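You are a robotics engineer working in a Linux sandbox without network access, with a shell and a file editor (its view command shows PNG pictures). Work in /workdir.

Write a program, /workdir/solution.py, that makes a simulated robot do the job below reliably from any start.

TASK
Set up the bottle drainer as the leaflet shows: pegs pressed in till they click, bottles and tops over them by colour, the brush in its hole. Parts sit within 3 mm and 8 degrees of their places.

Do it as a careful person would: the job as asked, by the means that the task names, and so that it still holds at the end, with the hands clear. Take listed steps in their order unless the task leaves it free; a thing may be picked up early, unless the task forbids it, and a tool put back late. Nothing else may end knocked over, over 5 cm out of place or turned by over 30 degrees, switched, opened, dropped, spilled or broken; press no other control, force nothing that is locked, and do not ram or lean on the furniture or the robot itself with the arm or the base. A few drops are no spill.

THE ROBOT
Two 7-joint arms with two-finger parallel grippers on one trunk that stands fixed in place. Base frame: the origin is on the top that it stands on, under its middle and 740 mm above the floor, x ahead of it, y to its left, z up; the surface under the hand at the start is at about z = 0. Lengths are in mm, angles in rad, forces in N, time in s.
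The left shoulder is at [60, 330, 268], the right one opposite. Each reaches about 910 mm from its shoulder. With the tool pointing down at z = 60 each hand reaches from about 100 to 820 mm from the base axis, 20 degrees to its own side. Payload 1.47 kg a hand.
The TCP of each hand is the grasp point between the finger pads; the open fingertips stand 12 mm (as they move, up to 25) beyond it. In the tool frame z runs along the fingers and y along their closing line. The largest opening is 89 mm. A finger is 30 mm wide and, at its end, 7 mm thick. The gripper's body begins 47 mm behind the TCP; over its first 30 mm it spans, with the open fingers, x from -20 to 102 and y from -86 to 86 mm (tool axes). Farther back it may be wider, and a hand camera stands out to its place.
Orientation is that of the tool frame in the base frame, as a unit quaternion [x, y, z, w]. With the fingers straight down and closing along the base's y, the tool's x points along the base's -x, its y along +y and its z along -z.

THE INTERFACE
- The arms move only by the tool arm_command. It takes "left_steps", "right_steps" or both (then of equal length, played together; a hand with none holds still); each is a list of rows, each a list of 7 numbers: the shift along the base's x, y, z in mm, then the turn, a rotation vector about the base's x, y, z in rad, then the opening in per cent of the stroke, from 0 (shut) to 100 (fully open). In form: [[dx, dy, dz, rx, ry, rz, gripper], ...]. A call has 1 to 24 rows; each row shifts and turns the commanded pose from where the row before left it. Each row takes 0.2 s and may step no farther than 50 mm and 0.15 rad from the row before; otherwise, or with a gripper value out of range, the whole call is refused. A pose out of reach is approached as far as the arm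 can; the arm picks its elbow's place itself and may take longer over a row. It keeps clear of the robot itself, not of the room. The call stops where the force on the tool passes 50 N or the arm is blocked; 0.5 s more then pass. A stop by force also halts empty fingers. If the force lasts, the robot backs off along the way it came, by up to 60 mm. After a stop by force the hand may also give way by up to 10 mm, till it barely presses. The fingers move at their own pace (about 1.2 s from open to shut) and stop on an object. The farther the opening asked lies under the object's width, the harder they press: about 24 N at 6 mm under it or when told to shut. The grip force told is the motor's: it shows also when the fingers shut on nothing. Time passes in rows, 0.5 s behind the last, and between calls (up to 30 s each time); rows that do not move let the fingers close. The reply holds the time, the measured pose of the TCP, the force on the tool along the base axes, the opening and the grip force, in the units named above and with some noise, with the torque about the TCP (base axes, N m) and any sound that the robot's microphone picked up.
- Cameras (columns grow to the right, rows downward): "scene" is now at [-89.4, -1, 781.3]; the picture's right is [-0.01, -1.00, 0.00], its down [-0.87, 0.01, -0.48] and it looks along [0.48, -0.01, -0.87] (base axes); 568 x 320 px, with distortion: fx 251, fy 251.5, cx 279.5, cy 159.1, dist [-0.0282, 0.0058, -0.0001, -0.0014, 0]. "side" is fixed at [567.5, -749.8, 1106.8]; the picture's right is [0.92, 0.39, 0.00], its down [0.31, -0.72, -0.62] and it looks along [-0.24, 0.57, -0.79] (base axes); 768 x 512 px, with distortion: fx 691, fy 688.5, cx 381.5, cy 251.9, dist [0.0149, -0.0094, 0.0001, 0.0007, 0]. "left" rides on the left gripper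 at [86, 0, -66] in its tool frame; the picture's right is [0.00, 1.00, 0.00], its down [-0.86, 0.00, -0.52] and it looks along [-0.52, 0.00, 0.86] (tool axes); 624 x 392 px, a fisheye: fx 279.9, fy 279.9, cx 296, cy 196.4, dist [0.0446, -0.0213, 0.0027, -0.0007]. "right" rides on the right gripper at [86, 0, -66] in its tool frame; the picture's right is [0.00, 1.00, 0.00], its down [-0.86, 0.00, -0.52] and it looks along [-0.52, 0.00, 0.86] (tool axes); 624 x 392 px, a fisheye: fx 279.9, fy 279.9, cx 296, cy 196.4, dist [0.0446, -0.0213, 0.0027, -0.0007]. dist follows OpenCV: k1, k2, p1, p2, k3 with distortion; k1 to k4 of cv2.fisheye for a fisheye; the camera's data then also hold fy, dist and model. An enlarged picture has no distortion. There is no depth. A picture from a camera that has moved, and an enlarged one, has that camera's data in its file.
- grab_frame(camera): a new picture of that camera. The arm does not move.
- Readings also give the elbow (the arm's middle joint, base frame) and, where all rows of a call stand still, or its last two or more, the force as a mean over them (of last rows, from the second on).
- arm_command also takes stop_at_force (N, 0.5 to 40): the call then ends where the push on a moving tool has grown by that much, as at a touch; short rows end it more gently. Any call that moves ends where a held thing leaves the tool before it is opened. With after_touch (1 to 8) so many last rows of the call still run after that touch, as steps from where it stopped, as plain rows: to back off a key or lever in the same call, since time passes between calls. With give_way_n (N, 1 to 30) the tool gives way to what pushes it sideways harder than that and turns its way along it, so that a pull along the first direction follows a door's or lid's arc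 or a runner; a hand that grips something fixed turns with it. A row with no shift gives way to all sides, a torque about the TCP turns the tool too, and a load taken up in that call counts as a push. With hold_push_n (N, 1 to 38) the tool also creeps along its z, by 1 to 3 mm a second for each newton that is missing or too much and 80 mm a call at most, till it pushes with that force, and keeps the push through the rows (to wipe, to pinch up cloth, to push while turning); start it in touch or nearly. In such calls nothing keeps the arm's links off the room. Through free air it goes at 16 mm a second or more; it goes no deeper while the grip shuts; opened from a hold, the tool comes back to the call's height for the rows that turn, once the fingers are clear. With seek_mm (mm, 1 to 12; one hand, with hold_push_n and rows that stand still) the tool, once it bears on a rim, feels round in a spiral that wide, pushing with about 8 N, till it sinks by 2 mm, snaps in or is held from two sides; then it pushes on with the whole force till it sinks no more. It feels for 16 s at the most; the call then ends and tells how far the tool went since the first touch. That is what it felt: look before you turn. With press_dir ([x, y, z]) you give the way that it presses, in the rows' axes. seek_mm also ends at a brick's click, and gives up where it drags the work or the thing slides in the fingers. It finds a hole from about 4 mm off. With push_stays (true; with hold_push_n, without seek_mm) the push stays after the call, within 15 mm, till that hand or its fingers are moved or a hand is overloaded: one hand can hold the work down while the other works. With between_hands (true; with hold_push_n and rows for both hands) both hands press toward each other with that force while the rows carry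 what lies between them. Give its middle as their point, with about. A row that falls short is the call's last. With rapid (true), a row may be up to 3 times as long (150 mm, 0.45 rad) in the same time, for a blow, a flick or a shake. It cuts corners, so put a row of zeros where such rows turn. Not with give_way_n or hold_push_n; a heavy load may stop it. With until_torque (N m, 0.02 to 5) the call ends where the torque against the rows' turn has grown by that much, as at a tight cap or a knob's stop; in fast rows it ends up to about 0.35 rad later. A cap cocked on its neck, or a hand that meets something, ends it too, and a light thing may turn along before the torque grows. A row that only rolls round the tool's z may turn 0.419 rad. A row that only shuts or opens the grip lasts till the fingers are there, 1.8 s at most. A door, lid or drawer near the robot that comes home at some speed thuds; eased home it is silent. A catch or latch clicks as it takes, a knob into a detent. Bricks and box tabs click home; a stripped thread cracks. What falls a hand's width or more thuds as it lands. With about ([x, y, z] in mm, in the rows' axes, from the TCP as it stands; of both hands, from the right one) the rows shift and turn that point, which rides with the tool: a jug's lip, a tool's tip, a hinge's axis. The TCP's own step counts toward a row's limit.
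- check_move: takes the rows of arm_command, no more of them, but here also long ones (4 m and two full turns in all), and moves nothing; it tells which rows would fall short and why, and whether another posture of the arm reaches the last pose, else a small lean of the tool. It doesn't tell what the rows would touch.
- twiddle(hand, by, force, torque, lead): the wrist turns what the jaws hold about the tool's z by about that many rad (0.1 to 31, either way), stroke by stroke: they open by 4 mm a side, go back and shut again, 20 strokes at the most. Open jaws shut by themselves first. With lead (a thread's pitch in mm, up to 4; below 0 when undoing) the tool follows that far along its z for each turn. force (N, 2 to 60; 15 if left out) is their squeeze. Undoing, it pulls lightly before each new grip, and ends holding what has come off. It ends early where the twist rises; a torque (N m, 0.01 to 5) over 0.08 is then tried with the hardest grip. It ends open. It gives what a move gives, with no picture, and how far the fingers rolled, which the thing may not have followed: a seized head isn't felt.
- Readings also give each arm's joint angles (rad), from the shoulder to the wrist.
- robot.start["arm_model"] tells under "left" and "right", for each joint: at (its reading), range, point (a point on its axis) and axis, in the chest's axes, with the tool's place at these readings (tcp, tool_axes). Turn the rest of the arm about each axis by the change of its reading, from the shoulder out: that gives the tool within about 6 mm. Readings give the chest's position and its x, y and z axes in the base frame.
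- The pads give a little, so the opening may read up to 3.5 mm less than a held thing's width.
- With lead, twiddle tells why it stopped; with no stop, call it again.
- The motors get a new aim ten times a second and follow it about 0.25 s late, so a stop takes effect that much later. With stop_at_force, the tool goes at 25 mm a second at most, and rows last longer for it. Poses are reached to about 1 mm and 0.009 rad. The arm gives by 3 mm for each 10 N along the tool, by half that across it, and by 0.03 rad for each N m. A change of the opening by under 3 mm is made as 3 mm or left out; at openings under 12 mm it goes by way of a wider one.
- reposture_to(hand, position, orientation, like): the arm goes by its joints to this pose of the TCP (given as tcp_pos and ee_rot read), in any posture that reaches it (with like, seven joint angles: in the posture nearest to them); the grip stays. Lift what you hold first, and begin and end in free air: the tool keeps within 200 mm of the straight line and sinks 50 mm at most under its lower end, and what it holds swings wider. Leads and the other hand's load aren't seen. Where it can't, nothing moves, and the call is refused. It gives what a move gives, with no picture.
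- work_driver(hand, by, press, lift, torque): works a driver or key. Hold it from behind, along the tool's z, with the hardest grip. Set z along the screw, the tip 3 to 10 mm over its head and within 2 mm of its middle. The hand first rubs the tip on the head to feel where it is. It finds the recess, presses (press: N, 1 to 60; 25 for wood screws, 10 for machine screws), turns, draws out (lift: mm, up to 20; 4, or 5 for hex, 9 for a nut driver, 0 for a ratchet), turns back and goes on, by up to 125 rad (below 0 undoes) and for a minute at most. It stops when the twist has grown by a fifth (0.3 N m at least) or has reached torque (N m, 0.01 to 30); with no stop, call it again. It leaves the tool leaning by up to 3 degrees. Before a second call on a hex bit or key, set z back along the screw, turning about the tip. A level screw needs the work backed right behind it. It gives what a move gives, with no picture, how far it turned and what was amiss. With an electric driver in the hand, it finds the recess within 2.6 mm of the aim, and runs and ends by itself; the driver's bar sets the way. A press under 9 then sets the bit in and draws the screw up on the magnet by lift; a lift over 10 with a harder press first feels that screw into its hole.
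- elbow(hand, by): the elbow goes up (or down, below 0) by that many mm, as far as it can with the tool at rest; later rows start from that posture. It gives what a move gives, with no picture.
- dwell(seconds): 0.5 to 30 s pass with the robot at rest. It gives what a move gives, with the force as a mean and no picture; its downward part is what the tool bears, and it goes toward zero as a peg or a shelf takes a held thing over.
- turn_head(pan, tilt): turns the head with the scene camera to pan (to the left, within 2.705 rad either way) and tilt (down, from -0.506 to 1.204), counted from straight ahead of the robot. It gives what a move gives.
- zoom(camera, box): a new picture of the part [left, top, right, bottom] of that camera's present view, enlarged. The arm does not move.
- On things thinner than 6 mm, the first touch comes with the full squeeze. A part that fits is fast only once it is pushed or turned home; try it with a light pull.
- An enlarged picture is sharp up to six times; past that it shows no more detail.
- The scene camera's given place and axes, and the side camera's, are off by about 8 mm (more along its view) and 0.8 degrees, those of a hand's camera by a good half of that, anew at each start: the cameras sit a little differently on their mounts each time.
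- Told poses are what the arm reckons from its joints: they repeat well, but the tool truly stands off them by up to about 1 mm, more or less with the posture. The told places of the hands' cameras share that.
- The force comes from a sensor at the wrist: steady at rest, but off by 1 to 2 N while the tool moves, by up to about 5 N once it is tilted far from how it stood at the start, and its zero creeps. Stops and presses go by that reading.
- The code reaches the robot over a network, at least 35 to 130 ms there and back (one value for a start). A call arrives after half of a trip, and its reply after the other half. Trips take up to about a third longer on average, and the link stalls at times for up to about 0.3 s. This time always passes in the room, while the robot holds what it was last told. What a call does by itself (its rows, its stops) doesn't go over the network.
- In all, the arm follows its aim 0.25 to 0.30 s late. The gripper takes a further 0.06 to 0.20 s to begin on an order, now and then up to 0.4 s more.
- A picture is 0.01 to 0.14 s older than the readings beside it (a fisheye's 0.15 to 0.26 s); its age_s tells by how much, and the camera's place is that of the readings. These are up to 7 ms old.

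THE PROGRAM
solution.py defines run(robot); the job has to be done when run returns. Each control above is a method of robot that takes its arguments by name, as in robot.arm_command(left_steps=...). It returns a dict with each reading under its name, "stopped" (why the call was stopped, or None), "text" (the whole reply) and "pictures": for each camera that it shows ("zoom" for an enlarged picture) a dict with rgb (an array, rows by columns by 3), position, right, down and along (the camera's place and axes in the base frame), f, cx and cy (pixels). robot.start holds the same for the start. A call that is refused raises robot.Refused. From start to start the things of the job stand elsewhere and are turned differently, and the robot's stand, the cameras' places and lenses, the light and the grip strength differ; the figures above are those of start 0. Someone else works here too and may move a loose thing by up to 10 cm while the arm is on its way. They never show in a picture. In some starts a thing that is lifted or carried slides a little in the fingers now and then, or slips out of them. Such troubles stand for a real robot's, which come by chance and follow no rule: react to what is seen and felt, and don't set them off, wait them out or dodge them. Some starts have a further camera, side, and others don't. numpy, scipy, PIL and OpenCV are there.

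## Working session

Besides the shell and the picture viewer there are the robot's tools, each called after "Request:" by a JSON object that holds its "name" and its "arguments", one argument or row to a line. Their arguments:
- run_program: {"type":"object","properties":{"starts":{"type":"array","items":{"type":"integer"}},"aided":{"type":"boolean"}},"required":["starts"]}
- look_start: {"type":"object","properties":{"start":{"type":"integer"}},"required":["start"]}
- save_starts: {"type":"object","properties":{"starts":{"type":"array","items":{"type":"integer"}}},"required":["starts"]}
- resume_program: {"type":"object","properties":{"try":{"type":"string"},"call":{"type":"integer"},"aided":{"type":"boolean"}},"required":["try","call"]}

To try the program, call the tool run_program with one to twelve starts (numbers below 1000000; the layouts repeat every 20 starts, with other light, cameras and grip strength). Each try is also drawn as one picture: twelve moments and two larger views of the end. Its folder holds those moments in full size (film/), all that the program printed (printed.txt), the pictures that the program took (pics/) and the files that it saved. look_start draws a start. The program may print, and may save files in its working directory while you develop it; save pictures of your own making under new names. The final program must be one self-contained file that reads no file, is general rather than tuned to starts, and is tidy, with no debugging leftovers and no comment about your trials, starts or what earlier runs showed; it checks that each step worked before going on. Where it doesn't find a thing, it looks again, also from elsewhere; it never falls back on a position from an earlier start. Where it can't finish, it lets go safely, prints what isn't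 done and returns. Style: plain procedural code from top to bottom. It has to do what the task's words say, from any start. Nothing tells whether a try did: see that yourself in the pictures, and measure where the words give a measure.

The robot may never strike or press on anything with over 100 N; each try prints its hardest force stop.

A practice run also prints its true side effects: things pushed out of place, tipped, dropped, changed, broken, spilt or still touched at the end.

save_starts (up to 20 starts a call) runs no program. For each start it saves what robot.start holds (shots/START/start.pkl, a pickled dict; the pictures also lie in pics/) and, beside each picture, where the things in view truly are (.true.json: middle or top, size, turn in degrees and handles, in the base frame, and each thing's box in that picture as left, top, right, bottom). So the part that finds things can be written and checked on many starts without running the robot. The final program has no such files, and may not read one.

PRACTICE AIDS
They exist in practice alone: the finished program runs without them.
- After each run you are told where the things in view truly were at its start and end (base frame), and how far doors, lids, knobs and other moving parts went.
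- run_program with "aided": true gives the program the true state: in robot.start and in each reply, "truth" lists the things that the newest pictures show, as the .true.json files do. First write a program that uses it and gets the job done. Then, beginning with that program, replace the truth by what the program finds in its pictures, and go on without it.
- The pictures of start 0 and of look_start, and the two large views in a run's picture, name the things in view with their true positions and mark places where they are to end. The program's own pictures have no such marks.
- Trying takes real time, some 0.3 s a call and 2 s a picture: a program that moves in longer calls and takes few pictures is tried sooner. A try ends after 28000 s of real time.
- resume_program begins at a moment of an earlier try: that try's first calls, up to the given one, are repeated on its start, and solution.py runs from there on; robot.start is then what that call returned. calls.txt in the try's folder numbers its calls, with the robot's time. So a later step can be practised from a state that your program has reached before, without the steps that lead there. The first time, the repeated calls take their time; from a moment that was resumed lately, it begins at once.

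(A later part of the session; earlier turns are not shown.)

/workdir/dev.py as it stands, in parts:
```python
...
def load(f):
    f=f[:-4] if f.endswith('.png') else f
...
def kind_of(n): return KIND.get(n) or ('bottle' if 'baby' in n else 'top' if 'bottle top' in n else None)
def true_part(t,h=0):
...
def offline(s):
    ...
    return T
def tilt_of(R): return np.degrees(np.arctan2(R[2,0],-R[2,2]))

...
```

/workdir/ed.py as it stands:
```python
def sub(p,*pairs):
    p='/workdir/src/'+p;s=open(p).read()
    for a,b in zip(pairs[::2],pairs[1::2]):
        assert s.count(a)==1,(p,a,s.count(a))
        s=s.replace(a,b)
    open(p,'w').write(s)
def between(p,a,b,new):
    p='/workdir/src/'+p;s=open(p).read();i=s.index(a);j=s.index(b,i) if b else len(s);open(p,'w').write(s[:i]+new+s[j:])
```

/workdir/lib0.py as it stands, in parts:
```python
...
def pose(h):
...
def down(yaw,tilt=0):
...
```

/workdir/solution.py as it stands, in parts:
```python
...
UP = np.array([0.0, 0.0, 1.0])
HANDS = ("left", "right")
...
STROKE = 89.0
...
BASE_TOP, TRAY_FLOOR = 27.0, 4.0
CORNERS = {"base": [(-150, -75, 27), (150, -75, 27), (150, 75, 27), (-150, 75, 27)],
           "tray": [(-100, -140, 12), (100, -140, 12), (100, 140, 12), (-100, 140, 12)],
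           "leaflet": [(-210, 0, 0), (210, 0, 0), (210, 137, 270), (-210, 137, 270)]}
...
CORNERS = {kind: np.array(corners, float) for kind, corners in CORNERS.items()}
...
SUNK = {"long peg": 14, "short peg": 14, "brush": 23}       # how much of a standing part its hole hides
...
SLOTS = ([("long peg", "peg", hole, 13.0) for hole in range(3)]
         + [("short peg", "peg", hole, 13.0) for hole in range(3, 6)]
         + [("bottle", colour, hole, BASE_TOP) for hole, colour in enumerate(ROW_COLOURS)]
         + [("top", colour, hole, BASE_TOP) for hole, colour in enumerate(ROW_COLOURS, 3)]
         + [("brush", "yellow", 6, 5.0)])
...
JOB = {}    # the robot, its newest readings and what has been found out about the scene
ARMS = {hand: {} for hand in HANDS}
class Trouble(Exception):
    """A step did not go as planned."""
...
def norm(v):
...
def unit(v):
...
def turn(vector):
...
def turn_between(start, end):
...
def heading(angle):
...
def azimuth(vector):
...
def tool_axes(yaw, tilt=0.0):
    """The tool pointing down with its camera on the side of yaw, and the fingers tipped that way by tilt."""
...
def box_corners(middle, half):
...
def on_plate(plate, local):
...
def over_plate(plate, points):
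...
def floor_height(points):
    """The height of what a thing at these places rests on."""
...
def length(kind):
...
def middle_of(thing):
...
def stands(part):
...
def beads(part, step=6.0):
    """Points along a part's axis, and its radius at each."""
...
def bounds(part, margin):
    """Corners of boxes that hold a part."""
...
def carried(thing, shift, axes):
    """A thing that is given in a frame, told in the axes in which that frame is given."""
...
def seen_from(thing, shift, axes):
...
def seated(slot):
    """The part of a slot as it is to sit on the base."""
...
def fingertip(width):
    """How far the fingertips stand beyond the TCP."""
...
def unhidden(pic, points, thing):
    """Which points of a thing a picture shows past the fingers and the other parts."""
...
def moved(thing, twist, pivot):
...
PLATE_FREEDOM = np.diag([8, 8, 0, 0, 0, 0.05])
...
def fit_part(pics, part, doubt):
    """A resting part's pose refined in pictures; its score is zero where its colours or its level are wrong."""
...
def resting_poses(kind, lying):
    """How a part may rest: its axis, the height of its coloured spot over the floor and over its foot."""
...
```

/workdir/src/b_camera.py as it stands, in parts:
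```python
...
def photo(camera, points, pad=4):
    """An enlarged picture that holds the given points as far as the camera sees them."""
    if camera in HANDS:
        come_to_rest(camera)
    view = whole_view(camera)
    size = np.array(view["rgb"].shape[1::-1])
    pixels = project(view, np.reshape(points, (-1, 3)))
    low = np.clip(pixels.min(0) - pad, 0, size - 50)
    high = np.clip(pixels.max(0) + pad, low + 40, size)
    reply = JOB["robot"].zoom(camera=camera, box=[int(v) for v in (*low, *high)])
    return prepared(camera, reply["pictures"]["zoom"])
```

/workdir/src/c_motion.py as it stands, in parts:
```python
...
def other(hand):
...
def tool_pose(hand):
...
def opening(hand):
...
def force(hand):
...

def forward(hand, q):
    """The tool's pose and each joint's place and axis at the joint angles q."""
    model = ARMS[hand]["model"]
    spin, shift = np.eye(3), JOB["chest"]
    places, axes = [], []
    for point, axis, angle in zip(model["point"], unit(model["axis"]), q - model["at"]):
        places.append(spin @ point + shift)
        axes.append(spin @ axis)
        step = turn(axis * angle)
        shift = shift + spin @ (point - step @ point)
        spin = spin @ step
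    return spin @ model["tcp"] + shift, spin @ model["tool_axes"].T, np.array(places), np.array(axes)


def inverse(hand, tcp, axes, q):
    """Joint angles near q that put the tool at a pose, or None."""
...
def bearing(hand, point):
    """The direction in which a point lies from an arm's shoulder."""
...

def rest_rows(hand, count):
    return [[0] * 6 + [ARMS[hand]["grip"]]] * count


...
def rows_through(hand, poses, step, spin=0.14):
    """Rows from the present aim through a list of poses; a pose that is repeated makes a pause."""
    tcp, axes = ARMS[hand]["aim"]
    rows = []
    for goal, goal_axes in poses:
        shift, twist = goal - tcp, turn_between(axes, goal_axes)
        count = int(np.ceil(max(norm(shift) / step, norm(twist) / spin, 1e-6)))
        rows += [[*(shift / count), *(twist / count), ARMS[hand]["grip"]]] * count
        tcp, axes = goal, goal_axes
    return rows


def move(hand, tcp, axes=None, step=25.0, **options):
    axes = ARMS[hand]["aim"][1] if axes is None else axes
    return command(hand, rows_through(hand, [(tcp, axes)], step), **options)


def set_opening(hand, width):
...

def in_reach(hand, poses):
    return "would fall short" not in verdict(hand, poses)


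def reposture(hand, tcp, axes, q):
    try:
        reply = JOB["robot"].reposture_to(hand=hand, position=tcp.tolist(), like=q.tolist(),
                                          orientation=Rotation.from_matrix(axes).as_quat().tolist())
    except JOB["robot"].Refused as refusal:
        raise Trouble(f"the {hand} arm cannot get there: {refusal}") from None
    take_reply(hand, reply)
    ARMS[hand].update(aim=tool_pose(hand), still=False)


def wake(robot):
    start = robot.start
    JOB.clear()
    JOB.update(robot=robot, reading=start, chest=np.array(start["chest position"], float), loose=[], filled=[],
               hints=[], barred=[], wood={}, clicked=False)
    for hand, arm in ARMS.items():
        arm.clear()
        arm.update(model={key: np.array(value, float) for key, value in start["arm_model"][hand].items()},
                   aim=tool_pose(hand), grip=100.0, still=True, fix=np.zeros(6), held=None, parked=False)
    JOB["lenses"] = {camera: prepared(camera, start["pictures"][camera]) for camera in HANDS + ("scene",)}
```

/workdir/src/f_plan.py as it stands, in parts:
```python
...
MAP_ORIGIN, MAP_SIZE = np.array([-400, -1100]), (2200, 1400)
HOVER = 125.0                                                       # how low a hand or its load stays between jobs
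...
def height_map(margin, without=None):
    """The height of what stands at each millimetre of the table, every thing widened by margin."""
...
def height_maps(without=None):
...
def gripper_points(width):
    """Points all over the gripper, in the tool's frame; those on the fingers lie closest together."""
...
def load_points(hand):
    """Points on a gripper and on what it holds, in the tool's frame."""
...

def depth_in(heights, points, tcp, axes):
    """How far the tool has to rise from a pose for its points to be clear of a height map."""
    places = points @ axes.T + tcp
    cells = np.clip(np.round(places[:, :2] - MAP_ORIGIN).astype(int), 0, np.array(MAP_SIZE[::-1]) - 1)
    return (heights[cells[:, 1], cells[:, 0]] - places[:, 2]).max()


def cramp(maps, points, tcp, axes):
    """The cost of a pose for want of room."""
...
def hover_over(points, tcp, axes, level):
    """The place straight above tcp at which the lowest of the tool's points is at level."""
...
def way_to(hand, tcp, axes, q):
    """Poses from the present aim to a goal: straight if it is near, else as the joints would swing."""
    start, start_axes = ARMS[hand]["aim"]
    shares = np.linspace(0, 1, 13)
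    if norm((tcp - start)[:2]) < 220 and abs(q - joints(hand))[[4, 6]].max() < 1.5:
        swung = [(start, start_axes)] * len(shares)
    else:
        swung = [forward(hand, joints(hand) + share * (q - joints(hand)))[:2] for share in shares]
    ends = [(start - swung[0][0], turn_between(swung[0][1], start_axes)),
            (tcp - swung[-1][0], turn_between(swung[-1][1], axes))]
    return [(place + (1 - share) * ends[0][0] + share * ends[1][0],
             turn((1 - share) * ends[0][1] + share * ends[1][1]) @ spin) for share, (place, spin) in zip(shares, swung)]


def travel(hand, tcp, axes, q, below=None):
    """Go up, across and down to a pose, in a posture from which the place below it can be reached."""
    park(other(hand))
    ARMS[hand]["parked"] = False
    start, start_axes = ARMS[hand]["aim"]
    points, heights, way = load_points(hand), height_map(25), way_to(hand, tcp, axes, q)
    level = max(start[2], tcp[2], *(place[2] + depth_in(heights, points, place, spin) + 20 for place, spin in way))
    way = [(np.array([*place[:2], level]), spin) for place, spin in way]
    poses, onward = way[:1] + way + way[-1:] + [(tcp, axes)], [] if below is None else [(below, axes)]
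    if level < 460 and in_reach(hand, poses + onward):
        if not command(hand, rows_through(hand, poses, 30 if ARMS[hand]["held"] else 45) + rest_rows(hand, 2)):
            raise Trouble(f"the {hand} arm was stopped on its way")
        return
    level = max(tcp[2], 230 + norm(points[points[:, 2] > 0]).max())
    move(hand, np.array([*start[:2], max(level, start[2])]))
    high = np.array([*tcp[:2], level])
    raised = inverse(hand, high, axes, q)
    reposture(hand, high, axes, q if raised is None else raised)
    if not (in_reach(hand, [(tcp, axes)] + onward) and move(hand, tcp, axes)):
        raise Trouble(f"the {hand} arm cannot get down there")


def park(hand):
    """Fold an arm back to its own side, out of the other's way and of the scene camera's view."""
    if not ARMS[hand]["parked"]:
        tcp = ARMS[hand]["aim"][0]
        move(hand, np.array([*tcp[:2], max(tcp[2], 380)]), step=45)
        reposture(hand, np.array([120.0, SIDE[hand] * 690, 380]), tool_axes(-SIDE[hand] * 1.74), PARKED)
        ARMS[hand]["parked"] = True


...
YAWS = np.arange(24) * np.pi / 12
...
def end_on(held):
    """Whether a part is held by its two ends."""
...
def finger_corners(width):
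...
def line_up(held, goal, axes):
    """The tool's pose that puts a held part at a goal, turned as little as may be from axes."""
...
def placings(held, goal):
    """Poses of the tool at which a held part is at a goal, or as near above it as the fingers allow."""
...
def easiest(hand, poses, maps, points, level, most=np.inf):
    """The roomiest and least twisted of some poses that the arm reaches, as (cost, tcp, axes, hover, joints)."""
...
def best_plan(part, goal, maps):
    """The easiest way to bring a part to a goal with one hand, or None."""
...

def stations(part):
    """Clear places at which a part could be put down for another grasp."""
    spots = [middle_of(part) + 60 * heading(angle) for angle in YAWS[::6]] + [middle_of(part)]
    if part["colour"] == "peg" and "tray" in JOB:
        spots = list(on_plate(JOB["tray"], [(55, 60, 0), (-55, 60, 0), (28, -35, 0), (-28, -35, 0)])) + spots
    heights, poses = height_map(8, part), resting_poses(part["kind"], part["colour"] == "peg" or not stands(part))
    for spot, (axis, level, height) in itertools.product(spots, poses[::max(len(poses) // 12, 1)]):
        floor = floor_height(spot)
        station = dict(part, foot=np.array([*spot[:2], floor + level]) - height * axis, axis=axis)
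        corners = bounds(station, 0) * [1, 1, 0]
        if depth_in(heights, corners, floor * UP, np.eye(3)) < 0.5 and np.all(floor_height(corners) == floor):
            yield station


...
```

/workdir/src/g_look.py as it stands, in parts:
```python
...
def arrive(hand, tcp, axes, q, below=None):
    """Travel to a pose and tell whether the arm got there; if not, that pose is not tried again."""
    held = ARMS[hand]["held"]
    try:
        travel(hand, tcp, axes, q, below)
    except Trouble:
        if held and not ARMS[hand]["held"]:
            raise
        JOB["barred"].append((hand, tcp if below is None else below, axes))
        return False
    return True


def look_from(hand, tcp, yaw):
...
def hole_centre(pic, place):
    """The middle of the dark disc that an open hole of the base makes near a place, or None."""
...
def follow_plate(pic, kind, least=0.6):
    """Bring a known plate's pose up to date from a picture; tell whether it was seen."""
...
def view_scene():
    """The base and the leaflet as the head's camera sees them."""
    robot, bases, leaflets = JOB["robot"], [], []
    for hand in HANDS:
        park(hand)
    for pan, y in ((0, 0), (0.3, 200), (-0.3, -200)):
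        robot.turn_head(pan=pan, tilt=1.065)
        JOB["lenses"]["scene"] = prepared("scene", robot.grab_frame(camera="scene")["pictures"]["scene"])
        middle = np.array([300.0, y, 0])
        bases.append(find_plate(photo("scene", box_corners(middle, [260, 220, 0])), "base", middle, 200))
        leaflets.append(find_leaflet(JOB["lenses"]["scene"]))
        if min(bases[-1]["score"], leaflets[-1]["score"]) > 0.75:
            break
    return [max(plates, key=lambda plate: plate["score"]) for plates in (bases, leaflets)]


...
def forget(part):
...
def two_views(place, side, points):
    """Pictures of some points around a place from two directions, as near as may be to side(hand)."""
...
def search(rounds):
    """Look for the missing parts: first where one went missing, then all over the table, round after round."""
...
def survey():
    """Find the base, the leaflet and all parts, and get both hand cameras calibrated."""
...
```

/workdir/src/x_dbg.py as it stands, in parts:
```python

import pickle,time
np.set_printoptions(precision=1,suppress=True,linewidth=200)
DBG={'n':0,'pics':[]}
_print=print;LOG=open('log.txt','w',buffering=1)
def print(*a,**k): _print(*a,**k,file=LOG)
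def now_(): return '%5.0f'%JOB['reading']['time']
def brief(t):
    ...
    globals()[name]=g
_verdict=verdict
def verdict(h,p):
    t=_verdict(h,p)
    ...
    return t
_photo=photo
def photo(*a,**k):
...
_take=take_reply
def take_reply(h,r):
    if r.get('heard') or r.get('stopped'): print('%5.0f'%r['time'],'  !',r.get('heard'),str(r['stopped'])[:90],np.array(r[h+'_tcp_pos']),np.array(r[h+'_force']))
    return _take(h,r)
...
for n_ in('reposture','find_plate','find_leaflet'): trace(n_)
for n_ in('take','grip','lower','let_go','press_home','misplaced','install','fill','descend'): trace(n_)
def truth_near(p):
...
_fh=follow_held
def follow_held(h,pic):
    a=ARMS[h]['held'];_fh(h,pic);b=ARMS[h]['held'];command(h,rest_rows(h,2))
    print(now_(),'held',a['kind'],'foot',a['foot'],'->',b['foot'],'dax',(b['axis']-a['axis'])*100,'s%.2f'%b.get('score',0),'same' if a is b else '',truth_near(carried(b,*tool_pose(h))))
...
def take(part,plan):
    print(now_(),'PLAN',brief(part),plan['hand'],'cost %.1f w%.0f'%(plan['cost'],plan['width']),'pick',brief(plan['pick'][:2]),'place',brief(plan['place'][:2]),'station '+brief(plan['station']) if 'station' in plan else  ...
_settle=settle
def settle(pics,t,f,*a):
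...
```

```bash
cd /workdir && cp -r src tmp/src_0131 && cat > tmp/e1.py <<'EOF'
from ed import *
between('c_motion.py','def take_reply(','def rest_rows(','''def order(tool, **arguments):
    """Use one of the robot's controls."""
    try:
        return getattr(JOB["robot"], tool)(**arguments)
    except JOB["robot"].Refused as refusal:
        raise Trouble(f"{tool} was refused: {refusal}") from None


def take_reply(hand, reply):
    """Keep a reply's readings and sounds, and notice when a held part has left the fingers."""
    JOB["reading"], held = reply, ARMS[hand]["held"]
    JOB["clicked"] |= "snap" in str(reply.get("heard"))
    if held and opening(hand) < held["width"] - 5:
        ARMS[hand]["held"] = None
        JOB["hints"].insert(0, tool_pose(hand)[0])
        raise Trouble(f"the {held['kind']} slipped out of the fingers")


def command(hand, rows, **options):
    """Play rows on one arm; tell whether all were played."""
    for first in range(0, len(rows), 24):
        chunk = np.array(rows[first:first + 24], float)
        reply = order("arm_command", **{hand + "_steps": chunk.tolist()}, **options)
        ARMS[hand].update(grip=chunk[-1, 6], still=not (chunk[-2:, :6].any() or reply["stopped"]))
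        take_reply(hand, reply)
        if reply["stopped"]:
            take_reply(hand, order("dwell", seconds=0.5))
            return False
    return True


def step_by(hand, shift, twist=np.zeros(3)):
    return command(hand, [[*shift, *twist, ARMS[hand]["grip"]]])


''')
sub('c_motion.py','''    """Rows from the present aim through a list of poses; a pose that is repeated makes a pause."""
    tcp, axes = ARMS[hand]["aim"]''','''    """Rows from where the tool is through a list of poses; a pose that is repeated makes a pause."""
    tcp, axes = tool_pose(hand)''',
'''    axes = ARMS[hand]["aim"][1] if axes is None else axes
    return command(hand, rows_through(hand, [(tcp, axes)], step), **options)''',
'''    """Go straight to a pose; tell whether the tool got near it unhindered."""
    axes = tool_pose(hand)[1] if axes is None else axes
    return command(hand, rows_through(hand, [(tcp, axes)], step), **options) and norm(tool_pose(hand)[0] - tcp) < 15''')
between('c_motion.py','def verdict(','def wake(','''def in_reach(hand, poses):
    """Whether the arm reaches these poses one after the other."""
    rows = np.array(rows_through(hand, poses, np.inf, np.inf), float).tolist()
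    return "would fall short" not in order("check_move", **{hand + "_steps": rows})["text"]


def reposture(hand, tcp, axes, q):
    ARMS[hand]["still"] = False
    take_reply(hand, order("reposture_to", hand=hand, position=tcp.tolist(), like=q.tolist(),
                           orientation=Rotation.from_matrix(axes).as_quat().tolist()))


''')
sub('c_motion.py','aim=tool_pose(hand), grip=100.0, still=True, fix=np.zeros(6), held=None, parked=False)','grip=100.0, still=True, zero=force(hand), fix=np.zeros(6), held=None, parked=False)',
'''def forward(hand, q):''','''def load(hand):
    """The force on a tool beyond what it bore in free air."""
    return force(hand) - ARMS[hand]["zero"]


def forward(hand, q):''')
sub('b_camera.py','JOB["robot"].zoom(camera=camera,','order("zoom", camera=camera,')
sub('f_plan.py','''    """Poses from the present aim to a goal: straight if it is near, else as the joints would swing."""
    start, start_axes = ARMS[hand]["aim"]''','''    """Poses from the present one to a goal: straight if it is near, else as the joints would swing."""
    start, start_axes = tool_pose(hand)''',
'''    start, start_axes = ARMS[hand]["aim"]
    points, heights, way = load_points(hand), height_map(25), way_to(hand, tcp, axes, q)
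''','''    start = tool_pose(hand)[0]
    points, heights, way = load_points(hand), height_map(25), way_to(hand, tcp, axes, q)
    if not ARMS[hand]["held"] and norm((tcp - start)[:2]) > 100:
        heights = np.maximum(heights, length("brush") + TRAY_FLOOR)
''',
'''        if not command(hand, rows_through(hand, poses, 30 if ARMS[hand]["held"] else 45) + rest_rows(hand, 2)):
''','''        rows = rows_through(hand, poses, 30 if ARMS[hand]["held"] else 45) + rest_rows(hand, 2)
        if not command(hand, rows) or norm(tool_pose(hand)[0] - tcp) > 20:
''',
'tcp = ARMS[hand]["aim"][0]','tcp = tool_pose(hand)[0]',
'''    heights, poses = height_map(8, part), resting_poses(part["kind"], part["colour"] == "peg" or not stands(part))
''','''    if stands(part) and part["kind"] in SUNK:
        return
    heights, poses = height_map(8, part), resting_poses(part["kind"], not stands(part))
''',
'''    cells = np.clip(np.round(places[:, :2] - MAP_ORIGIN).astype(int), 0, np.array(MAP_SIZE[::-1]) - 1)
    return (heights[cells[:, 1], cells[:, 0]] - places[:, 2]).max()
''','''    return (map_at(heights, places) - places[:, 2]).max()
''',
'''def depth_in(''','''def map_at(image, places):
    cells = np.clip(np.round(places[..., :2] - MAP_ORIGIN).astype(int), 0, np.array(MAP_SIZE[::-1]) - 1)
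    return image[cells[..., 1], cells[..., 0]]


def depth_in(''',
'''def stations(part):''','''def touch_plan(poses, maps):
    """The easiest of some poses for shut fingertips, as (hand, tcp, axes, hover, joints), or None."""
    options = [(easiest(hand, poses, maps, gripper_points(0), HOVER + 20), hand) for hand in HANDS]
    options = sorted((pose[0], hand, pose[1:]) for pose, hand in options if pose)
    return (options[0][1], *options[0][2]) if options else None


def ways_out(part):
    """Shifts that bring a lying part out of a tight spot, those that end with the most room first."""
    floor, (centres, radii) = floor_height(middle_of(part)), beads(part, 3)
    distance = cv2.distanceTransform((height_map(0.4, part) < floor + 2).astype(np.uint8), cv2.DIST_L2, 0)
    found = []
    for angle in YAWS:
        shifts = np.arange(0, 25, 2)[:, None] * heading(angle)
        room = (map_at(distance, centres + shifts[:, None]) - radii).min(1)
        free = np.cumprod((room > min(room[0], 0) - 1.2) & (floor_height(middle_of(part) + shifts) == floor)) > 0
        found += [(gap + 0.15 * norm(shift), shift) for gap, shift in zip(room[free][3:], shifts[free][3:])]
    return [shift for _, shift in sorted(found, key=lambda way: -way[0])]


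def stations(part):''')
sub('g_look.py','JOB["barred"].append((hand, tcp if below is None else below, axes))','JOB["barred"].append((hand, tcp if below is None else below, axes, 30))',
'robot, bases, leaflets = JOB["robot"], [], []','bases, leaflets = [], []',
'robot.turn_head(pan=pan','order("turn_head", pan=pan','robot.grab_frame(camera=','order("grab_frame", camera=')
EOF
python3 tmp/e1.py 2>&1 || PYTHONPATH=. python3 tmp/e1.py
cat > src/h_hands.py <<'EOF'
# ---------------------------------------------------------------- taking and setting down

def clear_above(hover, axes, points):
    """The place at or over hover at which the tool's points are well above all things near them."""
    return hover + max(depth_in(height_map(12), points, hover, axes) + 12, 0) * UP


def come_over(hand, tcp, axes, hover, q):
    """Bring an empty hand, wide open so that its camera sees between the fingers, over a pose."""
    set_opening(hand, STROKE)
    if not arrive(hand, clear_above(hover, axes, gripper_points(STROKE)), axes, q, tcp):
        raise Trouble(f"the {hand} hand does not get over that place")


def trim(hand, tcp, axes, point):
    """Take out the arm's slack, so that a point of the tool is right where it is at a pose."""
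    for _ in range(5):
        now, now_axes = tool_pose(hand)
        error, lean = tcp + axes @ point - now - now_axes @ point, turn_between(now_axes, axes)
        if norm(error[:2]) < 0.35 and abs(error[2]) < 1.5 and norm(lean) < 0.008:
            break
        step_by(hand, 0.9 * error - 0.7 * np.cross(lean, axes @ point), 0.7 * lean)


def descend(hand, tcp, axes, point=np.zeros(3)):
    """Go to over a pose and gently down to it; tell whether nothing was in the way."""
    move(hand, np.array([*tcp[:2], tool_pose(hand)[0][2]]), axes)
    ARMS[hand]["zero"] = force(hand)
    if not move(hand, tcp + 16 * UP, axes, step=20, stop_at_force=4):
        return False
    trim(hand, tcp + 16 * UP, axes, point)
    move(hand, np.array([*tool_pose(hand)[0][:2], tcp[2]]), step=2, stop_at_force=4)
    return tool_pose(hand)[0][2] < tcp[2] + 2.2


def ease(hand):
    """Give way to what pushes the tool till it barely presses."""
    for _ in range(8):
        push = norm(load(hand))
        if push < 1.8:
            break
        step_by(hand, 0.5 * load(hand) * min(1, 8 / push))


def rise(hand):
    tcp, axes = tool_pose(hand)
    points = load_points(hand) if ARMS[hand]["held"] else gripper_points(STROKE)
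    top = clear_above(hover_over(points, tcp, axes, HOVER), axes, points)
    if top[2] > tcp[2] + 24:
        move(hand, tcp + 24 * UP, step=8)
    move(hand, top)


def feel_down(hand, tcp, axes, limit):
    """Step down to a little under a pose, giving way to side forces; give the height over it at the end.

    It ends at a click, where the push passes limit(height over the pose), or before the fingers touch down.
    """
    JOB["clicked"] = False
    lowest_tcp = max(floor_height(tcp) + 0.8 - (finger_corners(opening(hand)) @ axes[2]).min(), tcp[2] - 7)
    for _ in range(60):
        (now, now_axes), push = tool_pose(hand), load(hand)
        if JOB["clicked"] or push[2] > limit(now[2] - tcp[2]) or now[2] < lowest_tcp + 0.7:
            break
        if not step_by(hand, [*(0.5 * push[:2] * (norm(push[:2]) > 0.8)), -1.5], 0.7 * turn_between(now_axes, axes)):
            break
    return tool_pose(hand)[0][2] - tcp[2]


def close_look(part, hand, tcp, axes, hover, q):
    """Come over a part, looking at it from two places; give it as it is seen, or None if it has moved."""
    pics = []
    set_opening(hand, STROKE)
    for aside in sorted((70 * axes[:, 1], -70 * axes[:, 1]), key=lambda way: norm(hover + way - tool_pose(hand)[0])):
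        place = clear_above(hover + aside, axes, gripper_points(STROKE))
        if not pics and inverse(hand, place, axes, q) is not None and arrive(hand, place, axes, q):
            pics.append(photo(hand, bounds(part, 40)))
    come_over(hand, tcp, axes, hover, q)
    pics.append(photo(hand, bounds(part, 40)))
    forget(part)
    seen = fit_part([pic for pic in pics[:-1] if unhidden(pic, beads(part)[0], part).mean() > 0.6] + pics[-1:], part, 0.3)
    if seen["score"] < 0.5:
        JOB["hints"].insert(0, middle_of(part))
        raise Trouble(f"the {part['kind']} is not where it was")
    if "tray" in JOB and over_plate(JOB["tray"], middle_of(seen)) and not stands(seen):
        JOB["tray"] = settle(pics, JOB["tray"], PLATE_FREEDOM / 4, 4)
    if max(norm(seen["foot"] - part["foot"]), norm(middle_of(seen) - middle_of(part))) > 3:
        JOB["loose"].append(seen)
        return None
    return seen


def grip(hand, part, tcp, axes, planned):
    """Go down to a pose and shut the fingers on a part."""
    set_opening(hand, planned["open"])
    if not descend(hand, tcp, axes):
        JOB["barred"].append((hand, tcp, axes, 4))
        raise Trouble(f"the fingers met something on their way to the {part['kind']}")
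    ease(hand)
    set_opening(hand, 0)
    if not -4.5 < opening(hand) - planned["span"] < 2.5:
        set_opening(hand, planned["open"])
        raise Trouble(f"the fingers did not shut on the {part['kind']}")
    held = seen_from(part, *tool_pose(hand))
    axis = unit(held["axis"] * ([0, 1, 0] if end_on(held) else [1, 0, 1]))
    ARMS[hand]["held"] = dict(planned, colour=part["colour"], axis=axis, width=opening(hand), lifted=True, home=part,
                              foot=middle_of(held) * [1, 0, 1] - axis * length(part["kind"]) / 2, pick=(tcp, axes))


def take(part, plan):
    """Pick a part up as planned; tell whether it was near enough to the plan's place for that."""
    hand, (tcp, axes, *_) = plan["hand"], plan["pick"]
    seen = close_look(part, hand, *plan["pick"])
    if seen:
        spin = turn([0, 0, 0 if stands(part) else azimuth(seen["axis"]) - azimuth(part["axis"])])
        JOB["hints"].insert(0, middle_of(seen))
        grip(hand, seen, middle_of(seen) + spin @ (tcp - middle_of(part)), spin @ axes, plan["held"])
        JOB["hints"].pop(0)
        rise(hand)
    return bool(seen)


def drag_out(part):
    """Roll and slide a lying part out of a tight spot under the shut fingertips; tell whether there is a way."""
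    maps, across = height_maps(part), unit(np.cross(UP, part["axis"]))
    centres, radii = beads(part, 2)
    crest = centres[:, 2] + radii > (centres[:, 2] + radii).max() - 0.3
    top = centres[crest].mean(0) + (radii[crest].max() + fingertip(0)) * UP
    for shift in ways_out(part):
        roll = (shift @ across) * across
        poses = [(top - roll / 2, tool_axes(azimuth(way * across))) for way in (-1, 1)]
        plan = touch_plan([(tcp, axes) for tcp, axes in poses
                           if cramp(maps, gripper_points(0), tcp + shift + roll, axes) < np.inf], maps)
        if plan:
            break
    else:
        return False
    hand, tcp, axes, _, _ = plan
    seen = close_look(part, *plan)
    if seen:
        JOB["hints"].insert(0, middle_of(seen) + shift)
        tcp = tcp + middle_of(seen) - middle_of(part)
        set_opening(hand, 0)
        if descend(hand, tcp + 4 * UP, axes) and feel_down(hand, tcp, axes, lambda short: 2) > -3:
            move(hand, tool_pose(hand)[0] + shift + roll, step=2.5, stop_at_force=6)
        ease(hand)
        rise(hand)
    return True


def follow_held(hand):
    """Look how the held part sits, as it may have slid or swung in the fingers."""
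    pic = photo(hand, bounds(carried(ARMS[hand]["held"], *tool_pose(hand)), 12))
    tcp, axes = pic["tool"]
    part = carried(ARMS[hand]["held"], tcp, axes)
    lever = middle_of(part) - (tcp + 12 * axes[:, 2])
    freedom = np.array([[*(0.7 * axes[:, 0]), 0, 0, 0], [*(0.3 * axes[:, 1]), 0, 0, 0], [*(2 * axes[:, 2]), 0, 0, 0],
                        [0, 0, 5, 0, 0, 0], 0.02 * np.r_[np.cross(axes[:, 1], lever), axes[:, 1]]])
    seen = settle([pic], part, freedom)
    if seen["score"] > 0.5:
        ARMS[hand]["held"] = seen_from(seen, tcp, axes)


def carry_over(hand, goal):
    """Bring the held part over a goal, turned so that the hand has room there."""
    held, maps = ARMS[hand]["held"], height_maps()
    for _ in range(5):
        place = easiest(hand, placings(held, goal), maps, gripper_points(round(held["open"])), HOVER)
        if not place:
            break
        _, tcp, axes, hover, q = place
        points = load_points(hand)
        if arrive(hand, clear_above(hover_over(points, hover, axes, HOVER), axes, points), axes, q, tcp):
            return
    raise Trouble(f"the {held['kind']} cannot be carried there")


def lower(hand, goal, press=False):
    """Lower the held part onto or into a goal and ease the push; give the height that it stays short of it."""
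    foot, entry = ARMS[hand]["held"]["foot"], SUNK.get(goal["kind"], 0) * stands(goal)
    tcp, axes = line_up(ARMS[hand]["held"], goal, tool_pose(hand)[1])
    JOB["clicked"] = False
    if descend(hand, tcp + (entry + 4) * UP, axes, foot) and norm(load(hand)) < 1.5:
        trim(hand, tcp + (tool_pose(hand)[0] - tcp) * UP, axes, foot)
        feel_down(hand, tcp, axes, lambda short: 32 if press and short < 12 else 7 if entry else 2.5)
    short = tool_pose(hand)[0][2] - tcp[2]
    ease(hand)
    return short


def let_go(hand):
    """Open the fingers and rise; give the part where it was left."""
    held, ARMS[hand]["held"] = ARMS[hand]["held"], None
    part = carried({key: held[key] for key in ("kind", "colour", "foot", "axis")}, *tool_pose(hand))
    set_opening(hand, held["open"])
    rise(hand)
    set_opening(hand, STROKE)
    return part


def put_down(hand, goal):
    """Put the held part down at a free place."""
    carry_over(hand, goal)
    follow_held(hand)
    lower(hand, goal)
    JOB["loose"].append(dict(let_go(hand), score=1.0))


EOF
cat > src/i_job.py <<'EOF'
# ---------------------------------------------------------------- the leaflet's steps

def name_of(slot):
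    kind, colour, hole, _ = SLOTS[slot]
    return f"{kind} in hole {hole + 1}" if colour == "peg" else f"{colour} {kind}"


def check_base(hand):
    """A picture that shows the base where it was; or None, if it has been moved and found again."""
    before = on_plate(JOB["base"], CORNERS["base"])
    pic = photo(hand, before)
    if follow_plate(pic, "base", 0.65):
        return pic if norm(on_plate(JOB["base"], CORNERS["base"]) - before).max() < 8 else None
    for yaw in bearing(hand, JOB["base"]["foot"]) + np.array([0, 1.5, -1.5]):
        if look_from(hand, JOB["base"]["foot"] + 340 * UP + 60 * heading(yaw), yaw) and follow_plate(
                photo(hand, box_corners(JOB["base"]["foot"], [230, 230, 0])), "base", 0.55):
            return None
    raise Trouble("the base is not to be seen")


def press_home(slot):
    """Press with shut fingertips on a peg that stands in its hole; tell whether it is home."""
    height = (length(SLOTS[slot][0]) + fingertip(0)) * UP
    plan = touch_plan([(seated(slot)["foot"] + height, tool_axes(yaw)) for yaw in YAWS], height_maps())
    if not plan:
        raise Trouble("no hand gets at the peg from above")
    hand, _, axes, _, _ = plan
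    come_over(*plan)
    if not check_base(hand):
        return False
    tcp = seated(slot)["foot"] + height
    set_opening(hand, 0)
    if not descend(hand, tcp + 14 * UP, axes):
        raise Trouble("the fingertips met something over the peg")
    short, push = feel_down(hand, tcp, axes, lambda short: 40), load(hand)[2]
    ease(hand)
    rise(hand)
    if short < -3 and push < 5:
        JOB["started"] = False
        JOB["hints"].insert(0, tcp)
        raise Trouble("the peg does not stand in its hole")
    return JOB["clicked"] or short < 1.2


def in_place(part, slot):
    goal, entry = seated(slot), SUNK.get(part["kind"], length(part["kind"]) / 2)
    off = part["foot"] + entry * part["axis"] - goal["foot"] - entry * UP
    return norm(off[:2]) < 2.2 and abs(off[2]) < 4 and part["axis"][2] > np.cos(0.1)


def misplaced(slots):
    """Those of some slots whose parts are not seen at their places; a part seen beside its place is loose again."""
    places = [seated(slot)["foot"] for slot in slots] + [JOB["base"]["foot"]]
    pics = two_views(np.mean(places, axis=0), lambda hand: azimuth(JOB["base"]["axis"]) - np.pi / 2,
                     np.vstack([on_plate(JOB["base"], CORNERS["base"])] + [bounds(seated(slot), 5) for slot in slots]))
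    if not pics or not follow_plate(pics[0], "base", 0.5):
        JOB["hints"].append(JOB["base"]["foot"])
        return list(slots)
    JOB["base"], wrong = settle(pics, JOB["base"], PLATE_FREEDOM), []
    for slot in slots:
        seen = settle(pics, seated(slot), np.diag([5, 5, 2, 0.03, 0.03, 0]))
        if seen["score"] < 0.5:
            JOB["hints"].append(seated(slot)["foot"])
        elif in_place(seen, slot):
            continue
        else:
            JOB["loose"].append(seen)
        wrong.append(slot)
    return wrong


def install(hand, slot):
    """Bring the held part to its place on the base; tell whether it is done with."""
    kind, press = SLOTS[slot][0], SLOTS[slot][1] == "peg"
    misses = [np.zeros(3)] * 2 + [1.4 * heading(angle) for angle in np.array([0, 3, 1, 4, 2, 5]) * np.pi / 3]
    for miss in misses:
        carry_over(hand, seated(slot))
        pic = check_base(hand)
        if not pic:
            continue
        follow_held(hand)
        goal = seated(slot)
        hole = hole_centre(pic, goal["foot"]) if kind in SUNK else None
        if hole is not None and norm((hole - goal["foot"])[:2]) < 2:
            goal["foot"][:2] = hole[:2]
        short = lower(hand, dict(goal, foot=goal["foot"] + miss), press)
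        if press and (JOB["clicked"] or short < 9):
            JOB["started"] = True
            let_go(hand)
            return JOB["clicked"]
        if not press and short < (12 if kind == "brush" else 6):
            let_go(hand)
            return not misplaced([slot])
        rise(hand)
    raise Trouble(f"the {kind} does not go into its place")


def candidates(slot):
    """The loose parts that fit a slot, after a search if there is cause for one."""
    if JOB["hints"] or not any((part["kind"], part["colour"]) == SLOTS[slot][:2] for part in JOB["loose"]):
        search(3)
    parts = [part for part in JOB["loose"] if (part["kind"], part["colour"]) == SLOTS[slot][:2]]
    if not parts:
        raise Trouble(f"no {SLOTS[slot][0]} is to be seen")
    return parts


def advance(slot):
    """Make one attempt at a slot, or one step toward it; tell whether its part is now in place."""
    if JOB["started"]:
        return press_home(slot)
    parts = candidates(slot)
    for part in parts:
        if in_place(part, slot):
            forget(part)
            JOB["started"] = part["colour"] == "peg"
            return not JOB["started"]
    for planner in (best_plan, relay_plan):
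        plans = [(part, planner(part, seated(slot), height_maps(part))) for part in parts]
        plans = [(plan["cost"] + 5 * (not stands(part)), part, plan) for part, plan in plans if plan]
        if plans:
            _, part, plan = min(plans, key=lambda option: option[0])
            if not take(part, plan):
                return False
            if "station" not in plan:
                return install(plan["hand"], slot)
            put_down(plan["hand"], plan["station"])
            return False
    if any(drag_out(part) for part in parts if not stands(part)):
        return False
    JOB["barred"] = []
    raise Trouble(f"there is no way to take the {SLOTS[slot][0]}")


def recover():
    """After trouble: get the hands up, and put a held part back."""
    for hand, arm in ARMS.items():
        try:
            if not arm["parked"]:
                rise(hand)
            if arm["held"]:
                pick = arm["held"]["pick"]
                put_down(hand, arm["held"]["home"])
                JOB["barred"].append((hand, *pick, 6))
        except Trouble as trouble:
            print("While recovering:", trouble)


def fill(slot):
    """Do one step of the leaflet; tell whether it worked."""
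    JOB["barred"], JOB["started"] = [], False
    for _ in range(16):
        try:
            if advance(slot):
                JOB["filled"].append(slot)
                return True
        except Trouble as trouble:
            print(f"{name_of(slot)}: {trouble}")
            recover()
    return False


def set_up():
    """Do the leaflet's steps in their order, and those again whose parts a last look finds out of place."""
    for _ in range(3):
        if not all(fill(slot) for slot in range(len(SLOTS)) if slot not in JOB["filled"]):
            return
        wrong = misplaced([slot for slot in JOB["filled"] if SLOTS[slot][1] != "peg"])
        JOB["filled"] = [slot for slot in JOB["filled"] if slot not in wrong]
        if not wrong:
            return


def run(robot):
    wake(robot)
    try:
        survey()
        set_up()
    except Trouble as trouble:
        print("Stopped:", trouble)
    for hand in HANDS:
        park(hand)
    undone = [name_of(slot) for slot in range(len(SLOTS)) if slot not in JOB["filled"]]
    print("Not done: " + ", ".join(undone) if undone else "The drainer is set up.")
EOF
cat > tmp/e2.py <<'EOF'
from ed import *
between('x_dbg.py','_verdict=verdict','_photo=photo','''_order=order;SEEN=set()
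STD=re.compile(r'^(time|(left|right)_(tcp_pos|ee_rot|force|moment|width|grip_force|joint angles|elbow)|chest|head pan|(left|right) joints allow|every row|truth)')
def order(tool,**k):
    DBG['calls']+=1
    try: r=_order(tool,**k)
    except Trouble as e: print(now_(),'REFUSED',str(e)[:300]);raise
    if tool=='check_move':
        if 'short' in r['text']: print(now_(),'verdict',r['text'][:300].replace('\\n',' | '))
    else:
        for l in r['text'].split('\\n'):
            key=re.sub(r'[-0-9.]+','',l)[:60]
            if not STD.match(l) and (key not in SEEN or tool in('arm_command','reposture_to') and 'picture' not in l and 'png' not in l): SEEN.add(key);print(now_(),'  TEXT',tool,l[:300])
    return r
''')
sub('x_dbg.py',"import pickle,time","import pickle,time,re","DBG={'n':0,'pics':[]}","DBG={'n':0,'calls':0}",
"def now_(): return '%5.0f'%JOB['reading']['time']","def now_(): return '%5.0f #%d'%(JOB['reading']['time'],DBG['calls'])",
"print('%5.0f'%r['time'],'  !'","print(now_(),'  !'",
"'fill','descend')","'fill','descend','close_look','drag_out')",
"def follow_held(h,pic):\n    a=ARMS[h]['held'];_fh(h,pic);","def follow_held(h):\n    a=ARMS[h]['held'];_fh(h);",
"plan['width']","plan['held']['open']")
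EOF
PYTHONPATH=. python3 tmp/e2.py; ./build.sh src/x_dbg.py; grep -n '"aim"\|\["width"\]\|span(' src/[a-w]*.py; python3 -m pyflakes solution.py 2>&1 | head
```

```text
src/c_motion.py:88:    if held and opening(hand) < held["width"] - 5:
src/d_fit.py:88:        keep &= gripper_gap(local[:, None] + travel[..., None] * back[:, None], pic["width"]).min(1) > 1
python3.13: No module named pyflakes
```

```bash
cd /workdir && cat > t12.py <<'EOF'
from dev import *
import time
for s in map(int,sys.argv[1:]):
    T=offline(s);P=[true_part(t) for t in T if kind_of(t['name']) and t['tilt']<45]
    for p in P: p['colour']=p['colour'] or ('yellow' if p['kind']=='brush' else 'peg')
    JOB['loose']=P;out=[];t0=time.time()
    for slot in range(13):
        parts=[p for p in JOB['loose'] if (p['kind'],p['colour'])==SLOTS[slot][:2]]
        pl=[(p,best_plan(p,seated(slot),height_maps(p))) for p in parts];pl=sorted([x for x in pl if x[1]],key=lambda x:x[1]['cost'])
        if pl:
            p,q=pl[0];M=height_maps(p);G=gripper_points(round(q['held']['open']))
            out.append('%s%s%d:%.1f/%.1f'%(SLOTS[slot][0][0],q['hand'][0].upper(),round(tilt_of(q['pick'][1])),cramp(M,G,*q['pick'][:2]),cramp(M,G,*q['place'][:2])));forget(p)
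        else: out.append('NONE' if parts else '-')
        JOB['filled'].append(slot)
    print(s,' '.join(out[3:]),'%.0fs'%(time.time()-t0),flush=True)
EOF
(python3 t12.py 0 1 2 3 4 5 6 7 8 9 > tmp/a.txt & python3 t12.py 10 11 12 13 14 15 16 17 18 19 > tmp/b.txt; wait); cat tmp/a.txt tmp/b.txt
```

```text
0 sL0:0.0/0.0 - - bR0:0.0/0.0 bR0:0.0/0.0 bR-14:0.0/0.0 tR-14:0.0/0.2 tR-14:0.0/0.2 tR-14:0.0/0.2 bL0:0.0/0.0 6s
1 sL0:0.0/0.0 sL0:0.0/0.0 - bR0:0.0/0.0 bR0:0.0/0.0 bR-14:0.0/0.0 tR29:0.0/0.2 tR-14:0.0/0.2 tR14:0.0/0.2 bL0:0.0/0.0 9s
2 sR14:0.0/0.0 sL-14:0.0/0.2 - bR0:0.0/0.0 bR0:0.0/0.0 bR-14:0.2/0.0 tR-14:0.0/0.2 tR-29:0.0/0.2 tR-14:0.0/0.2 bL0:0.0/0.0 10s
3 sL-14:0.0/0.0 - - bR0:0.0/0.0 bR0:0.0/0.0 bR-29:0.2/0.0 tR29:0.0/0.2 tR-14:0.0/0.2 tR14:0.0/0.2 bL0:0.0/0.0 5s
4 sR14:0.0/0.0 sL-14:0.0/0.0 - bR0:0.0/0.0 bR0:0.0/0.0 bR-29:0.0/0.2 tR-14:0.0/0.2 tR-14:0.0/0.2 tR-14:0.0/0.2 bL0:0.0/0.0 10s
5 sL-14:0.0/0.0 sL-14:0.0/0.0 - bR0:0.0/0.0 bR0:0.0/0.0 bL-14:0.0/0.0 tR14:0.0/0.2 tL-14:0.0/0.2 tR14:0.0/0.2 bL0:0.0/0.0 14s
6 sL0:0.0/0.0 - - bR0:0.0/0.0 bR0:0.0/0.0 bR-29:0.0/0.0 tR29:0.0/0.2 tR-14:0.0/0.2 tR-14:0.0/0.2 bL0:0.0/0.0 5s
7 sL-14:0.0/0.0 - - bR0:0.0/0.0 bR0:0.0/0.0 bL0:0.0/0.0 tR14:0.0/0.2 tL-14:0.0/0.2 tR14:0.0/0.2 bL0:0.0/0.0 5s
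8 sL0:0.0/0.0 - - bR0:0.0/0.0 bR0:0.0/0.0 bR0:0.0/0.0 tR-14:0.0/0.2 tR-14:0.0/0.2 tR-14:0.0/0.2 bL0:0.0/0.0 6s
9 sL-14:0.0/0.0 - - bR0:0.0/0.0 bR0:0.0/0.0 bR-14:0.0/0.0 tR14:0.0/0.2 tR-29:0.2/0.2 tR-14:0.0/0.2 bL0:0.0/0.0 6s
10 sL-14:0.0/0.0 - - bR0:0.0/0.0 bR0:0.0/0.0 bL0:0.0/0.0 tR14:0.0/0.2 tL-14:0.0/0.2 tR14:0.0/0.2 bL0:0.0/0.0 7s
11 sL0:0.0/0.0 - - bR0:0.0/0.0 bR0:0.0/0.0 bL0:0.0/0.0 tR29:0.0/0.2 tL-14:0.0/0.2 tR14:0.0/0.2 bL0:0.0/0.0 5s
12 sL0:0.0/0.0 - - bR0:0.0/0.0 bR0:0.0/0.0 bR-14:0.0/0.0 tR-14:0.0/0.2 tR-14:0.0/0.2 tR-14:0.0/0.2 bL0:0.0/0.0 5s
13 sL0:0.0/0.0 - - bR0:0.0/0.0 bR0:0.0/0.0 bR0:0.0/0.0 tR29:0.0/0.7 tR-29:0.0/0.2 tR-14:0.0/0.2 bR0:0.0/0.0 5s
14 sL-14:0.0/0.0 - - bR0:0.0/0.0 bR0:0.0/0.0 bL-14:0.2/0.0 tR14:0.0/0.2 tL-14:0.0/0.2 tR-14:0.0/0.2 bL0:0.0/0.0 5s
15 sL0:0.0/0.0 - - bR0:0.0/0.0 bR0:0.0/0.0 bL0:0.0/0.0 tR14:0.0/0.2 tL-14:0.0/0.2 tL-14:0.0/0.2 bL0:0.0/0.0 5s
16 sL0:0.0/0.0 - - bR0:0.0/0.0 bR0:0.0/0.0 bL14:0.2/0.0 tR29:0.0/0.2 tL-14:0.0/0.2 tR-14:0.0/0.2 bL0:0.0/0.0 7s
17 sL0:0.0/0.0 - - bR0:0.0/0.0 bR0:0.0/0.0 bL0:0.0/0.0 tL29:0.0/0.2 tR-14:0.0/0.2 tR-14:0.0/0.2 bL0:0.0/0.0 4s
18 sL0:0.0/0.0 sL0:0.0/0.0 - bR0:0.0/0.0 bR0:0.0/0.0 bR-14:0.0/0.0 tR-14:0.0/0.2 tL-14:0.0/0.2 tL14:0.0/0.2 bL0:0.0/0.0 7s
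19 sL-14:0.0/0.0 - - bR0:0.0/0.0 bR0:0.0/0.0 bR-14:0.0/0.0 tR-14:0.0/0.2 tR-29:0.2/0.2 tR-14:0.0/0.2 bL0:0.0/0.0 6s
```

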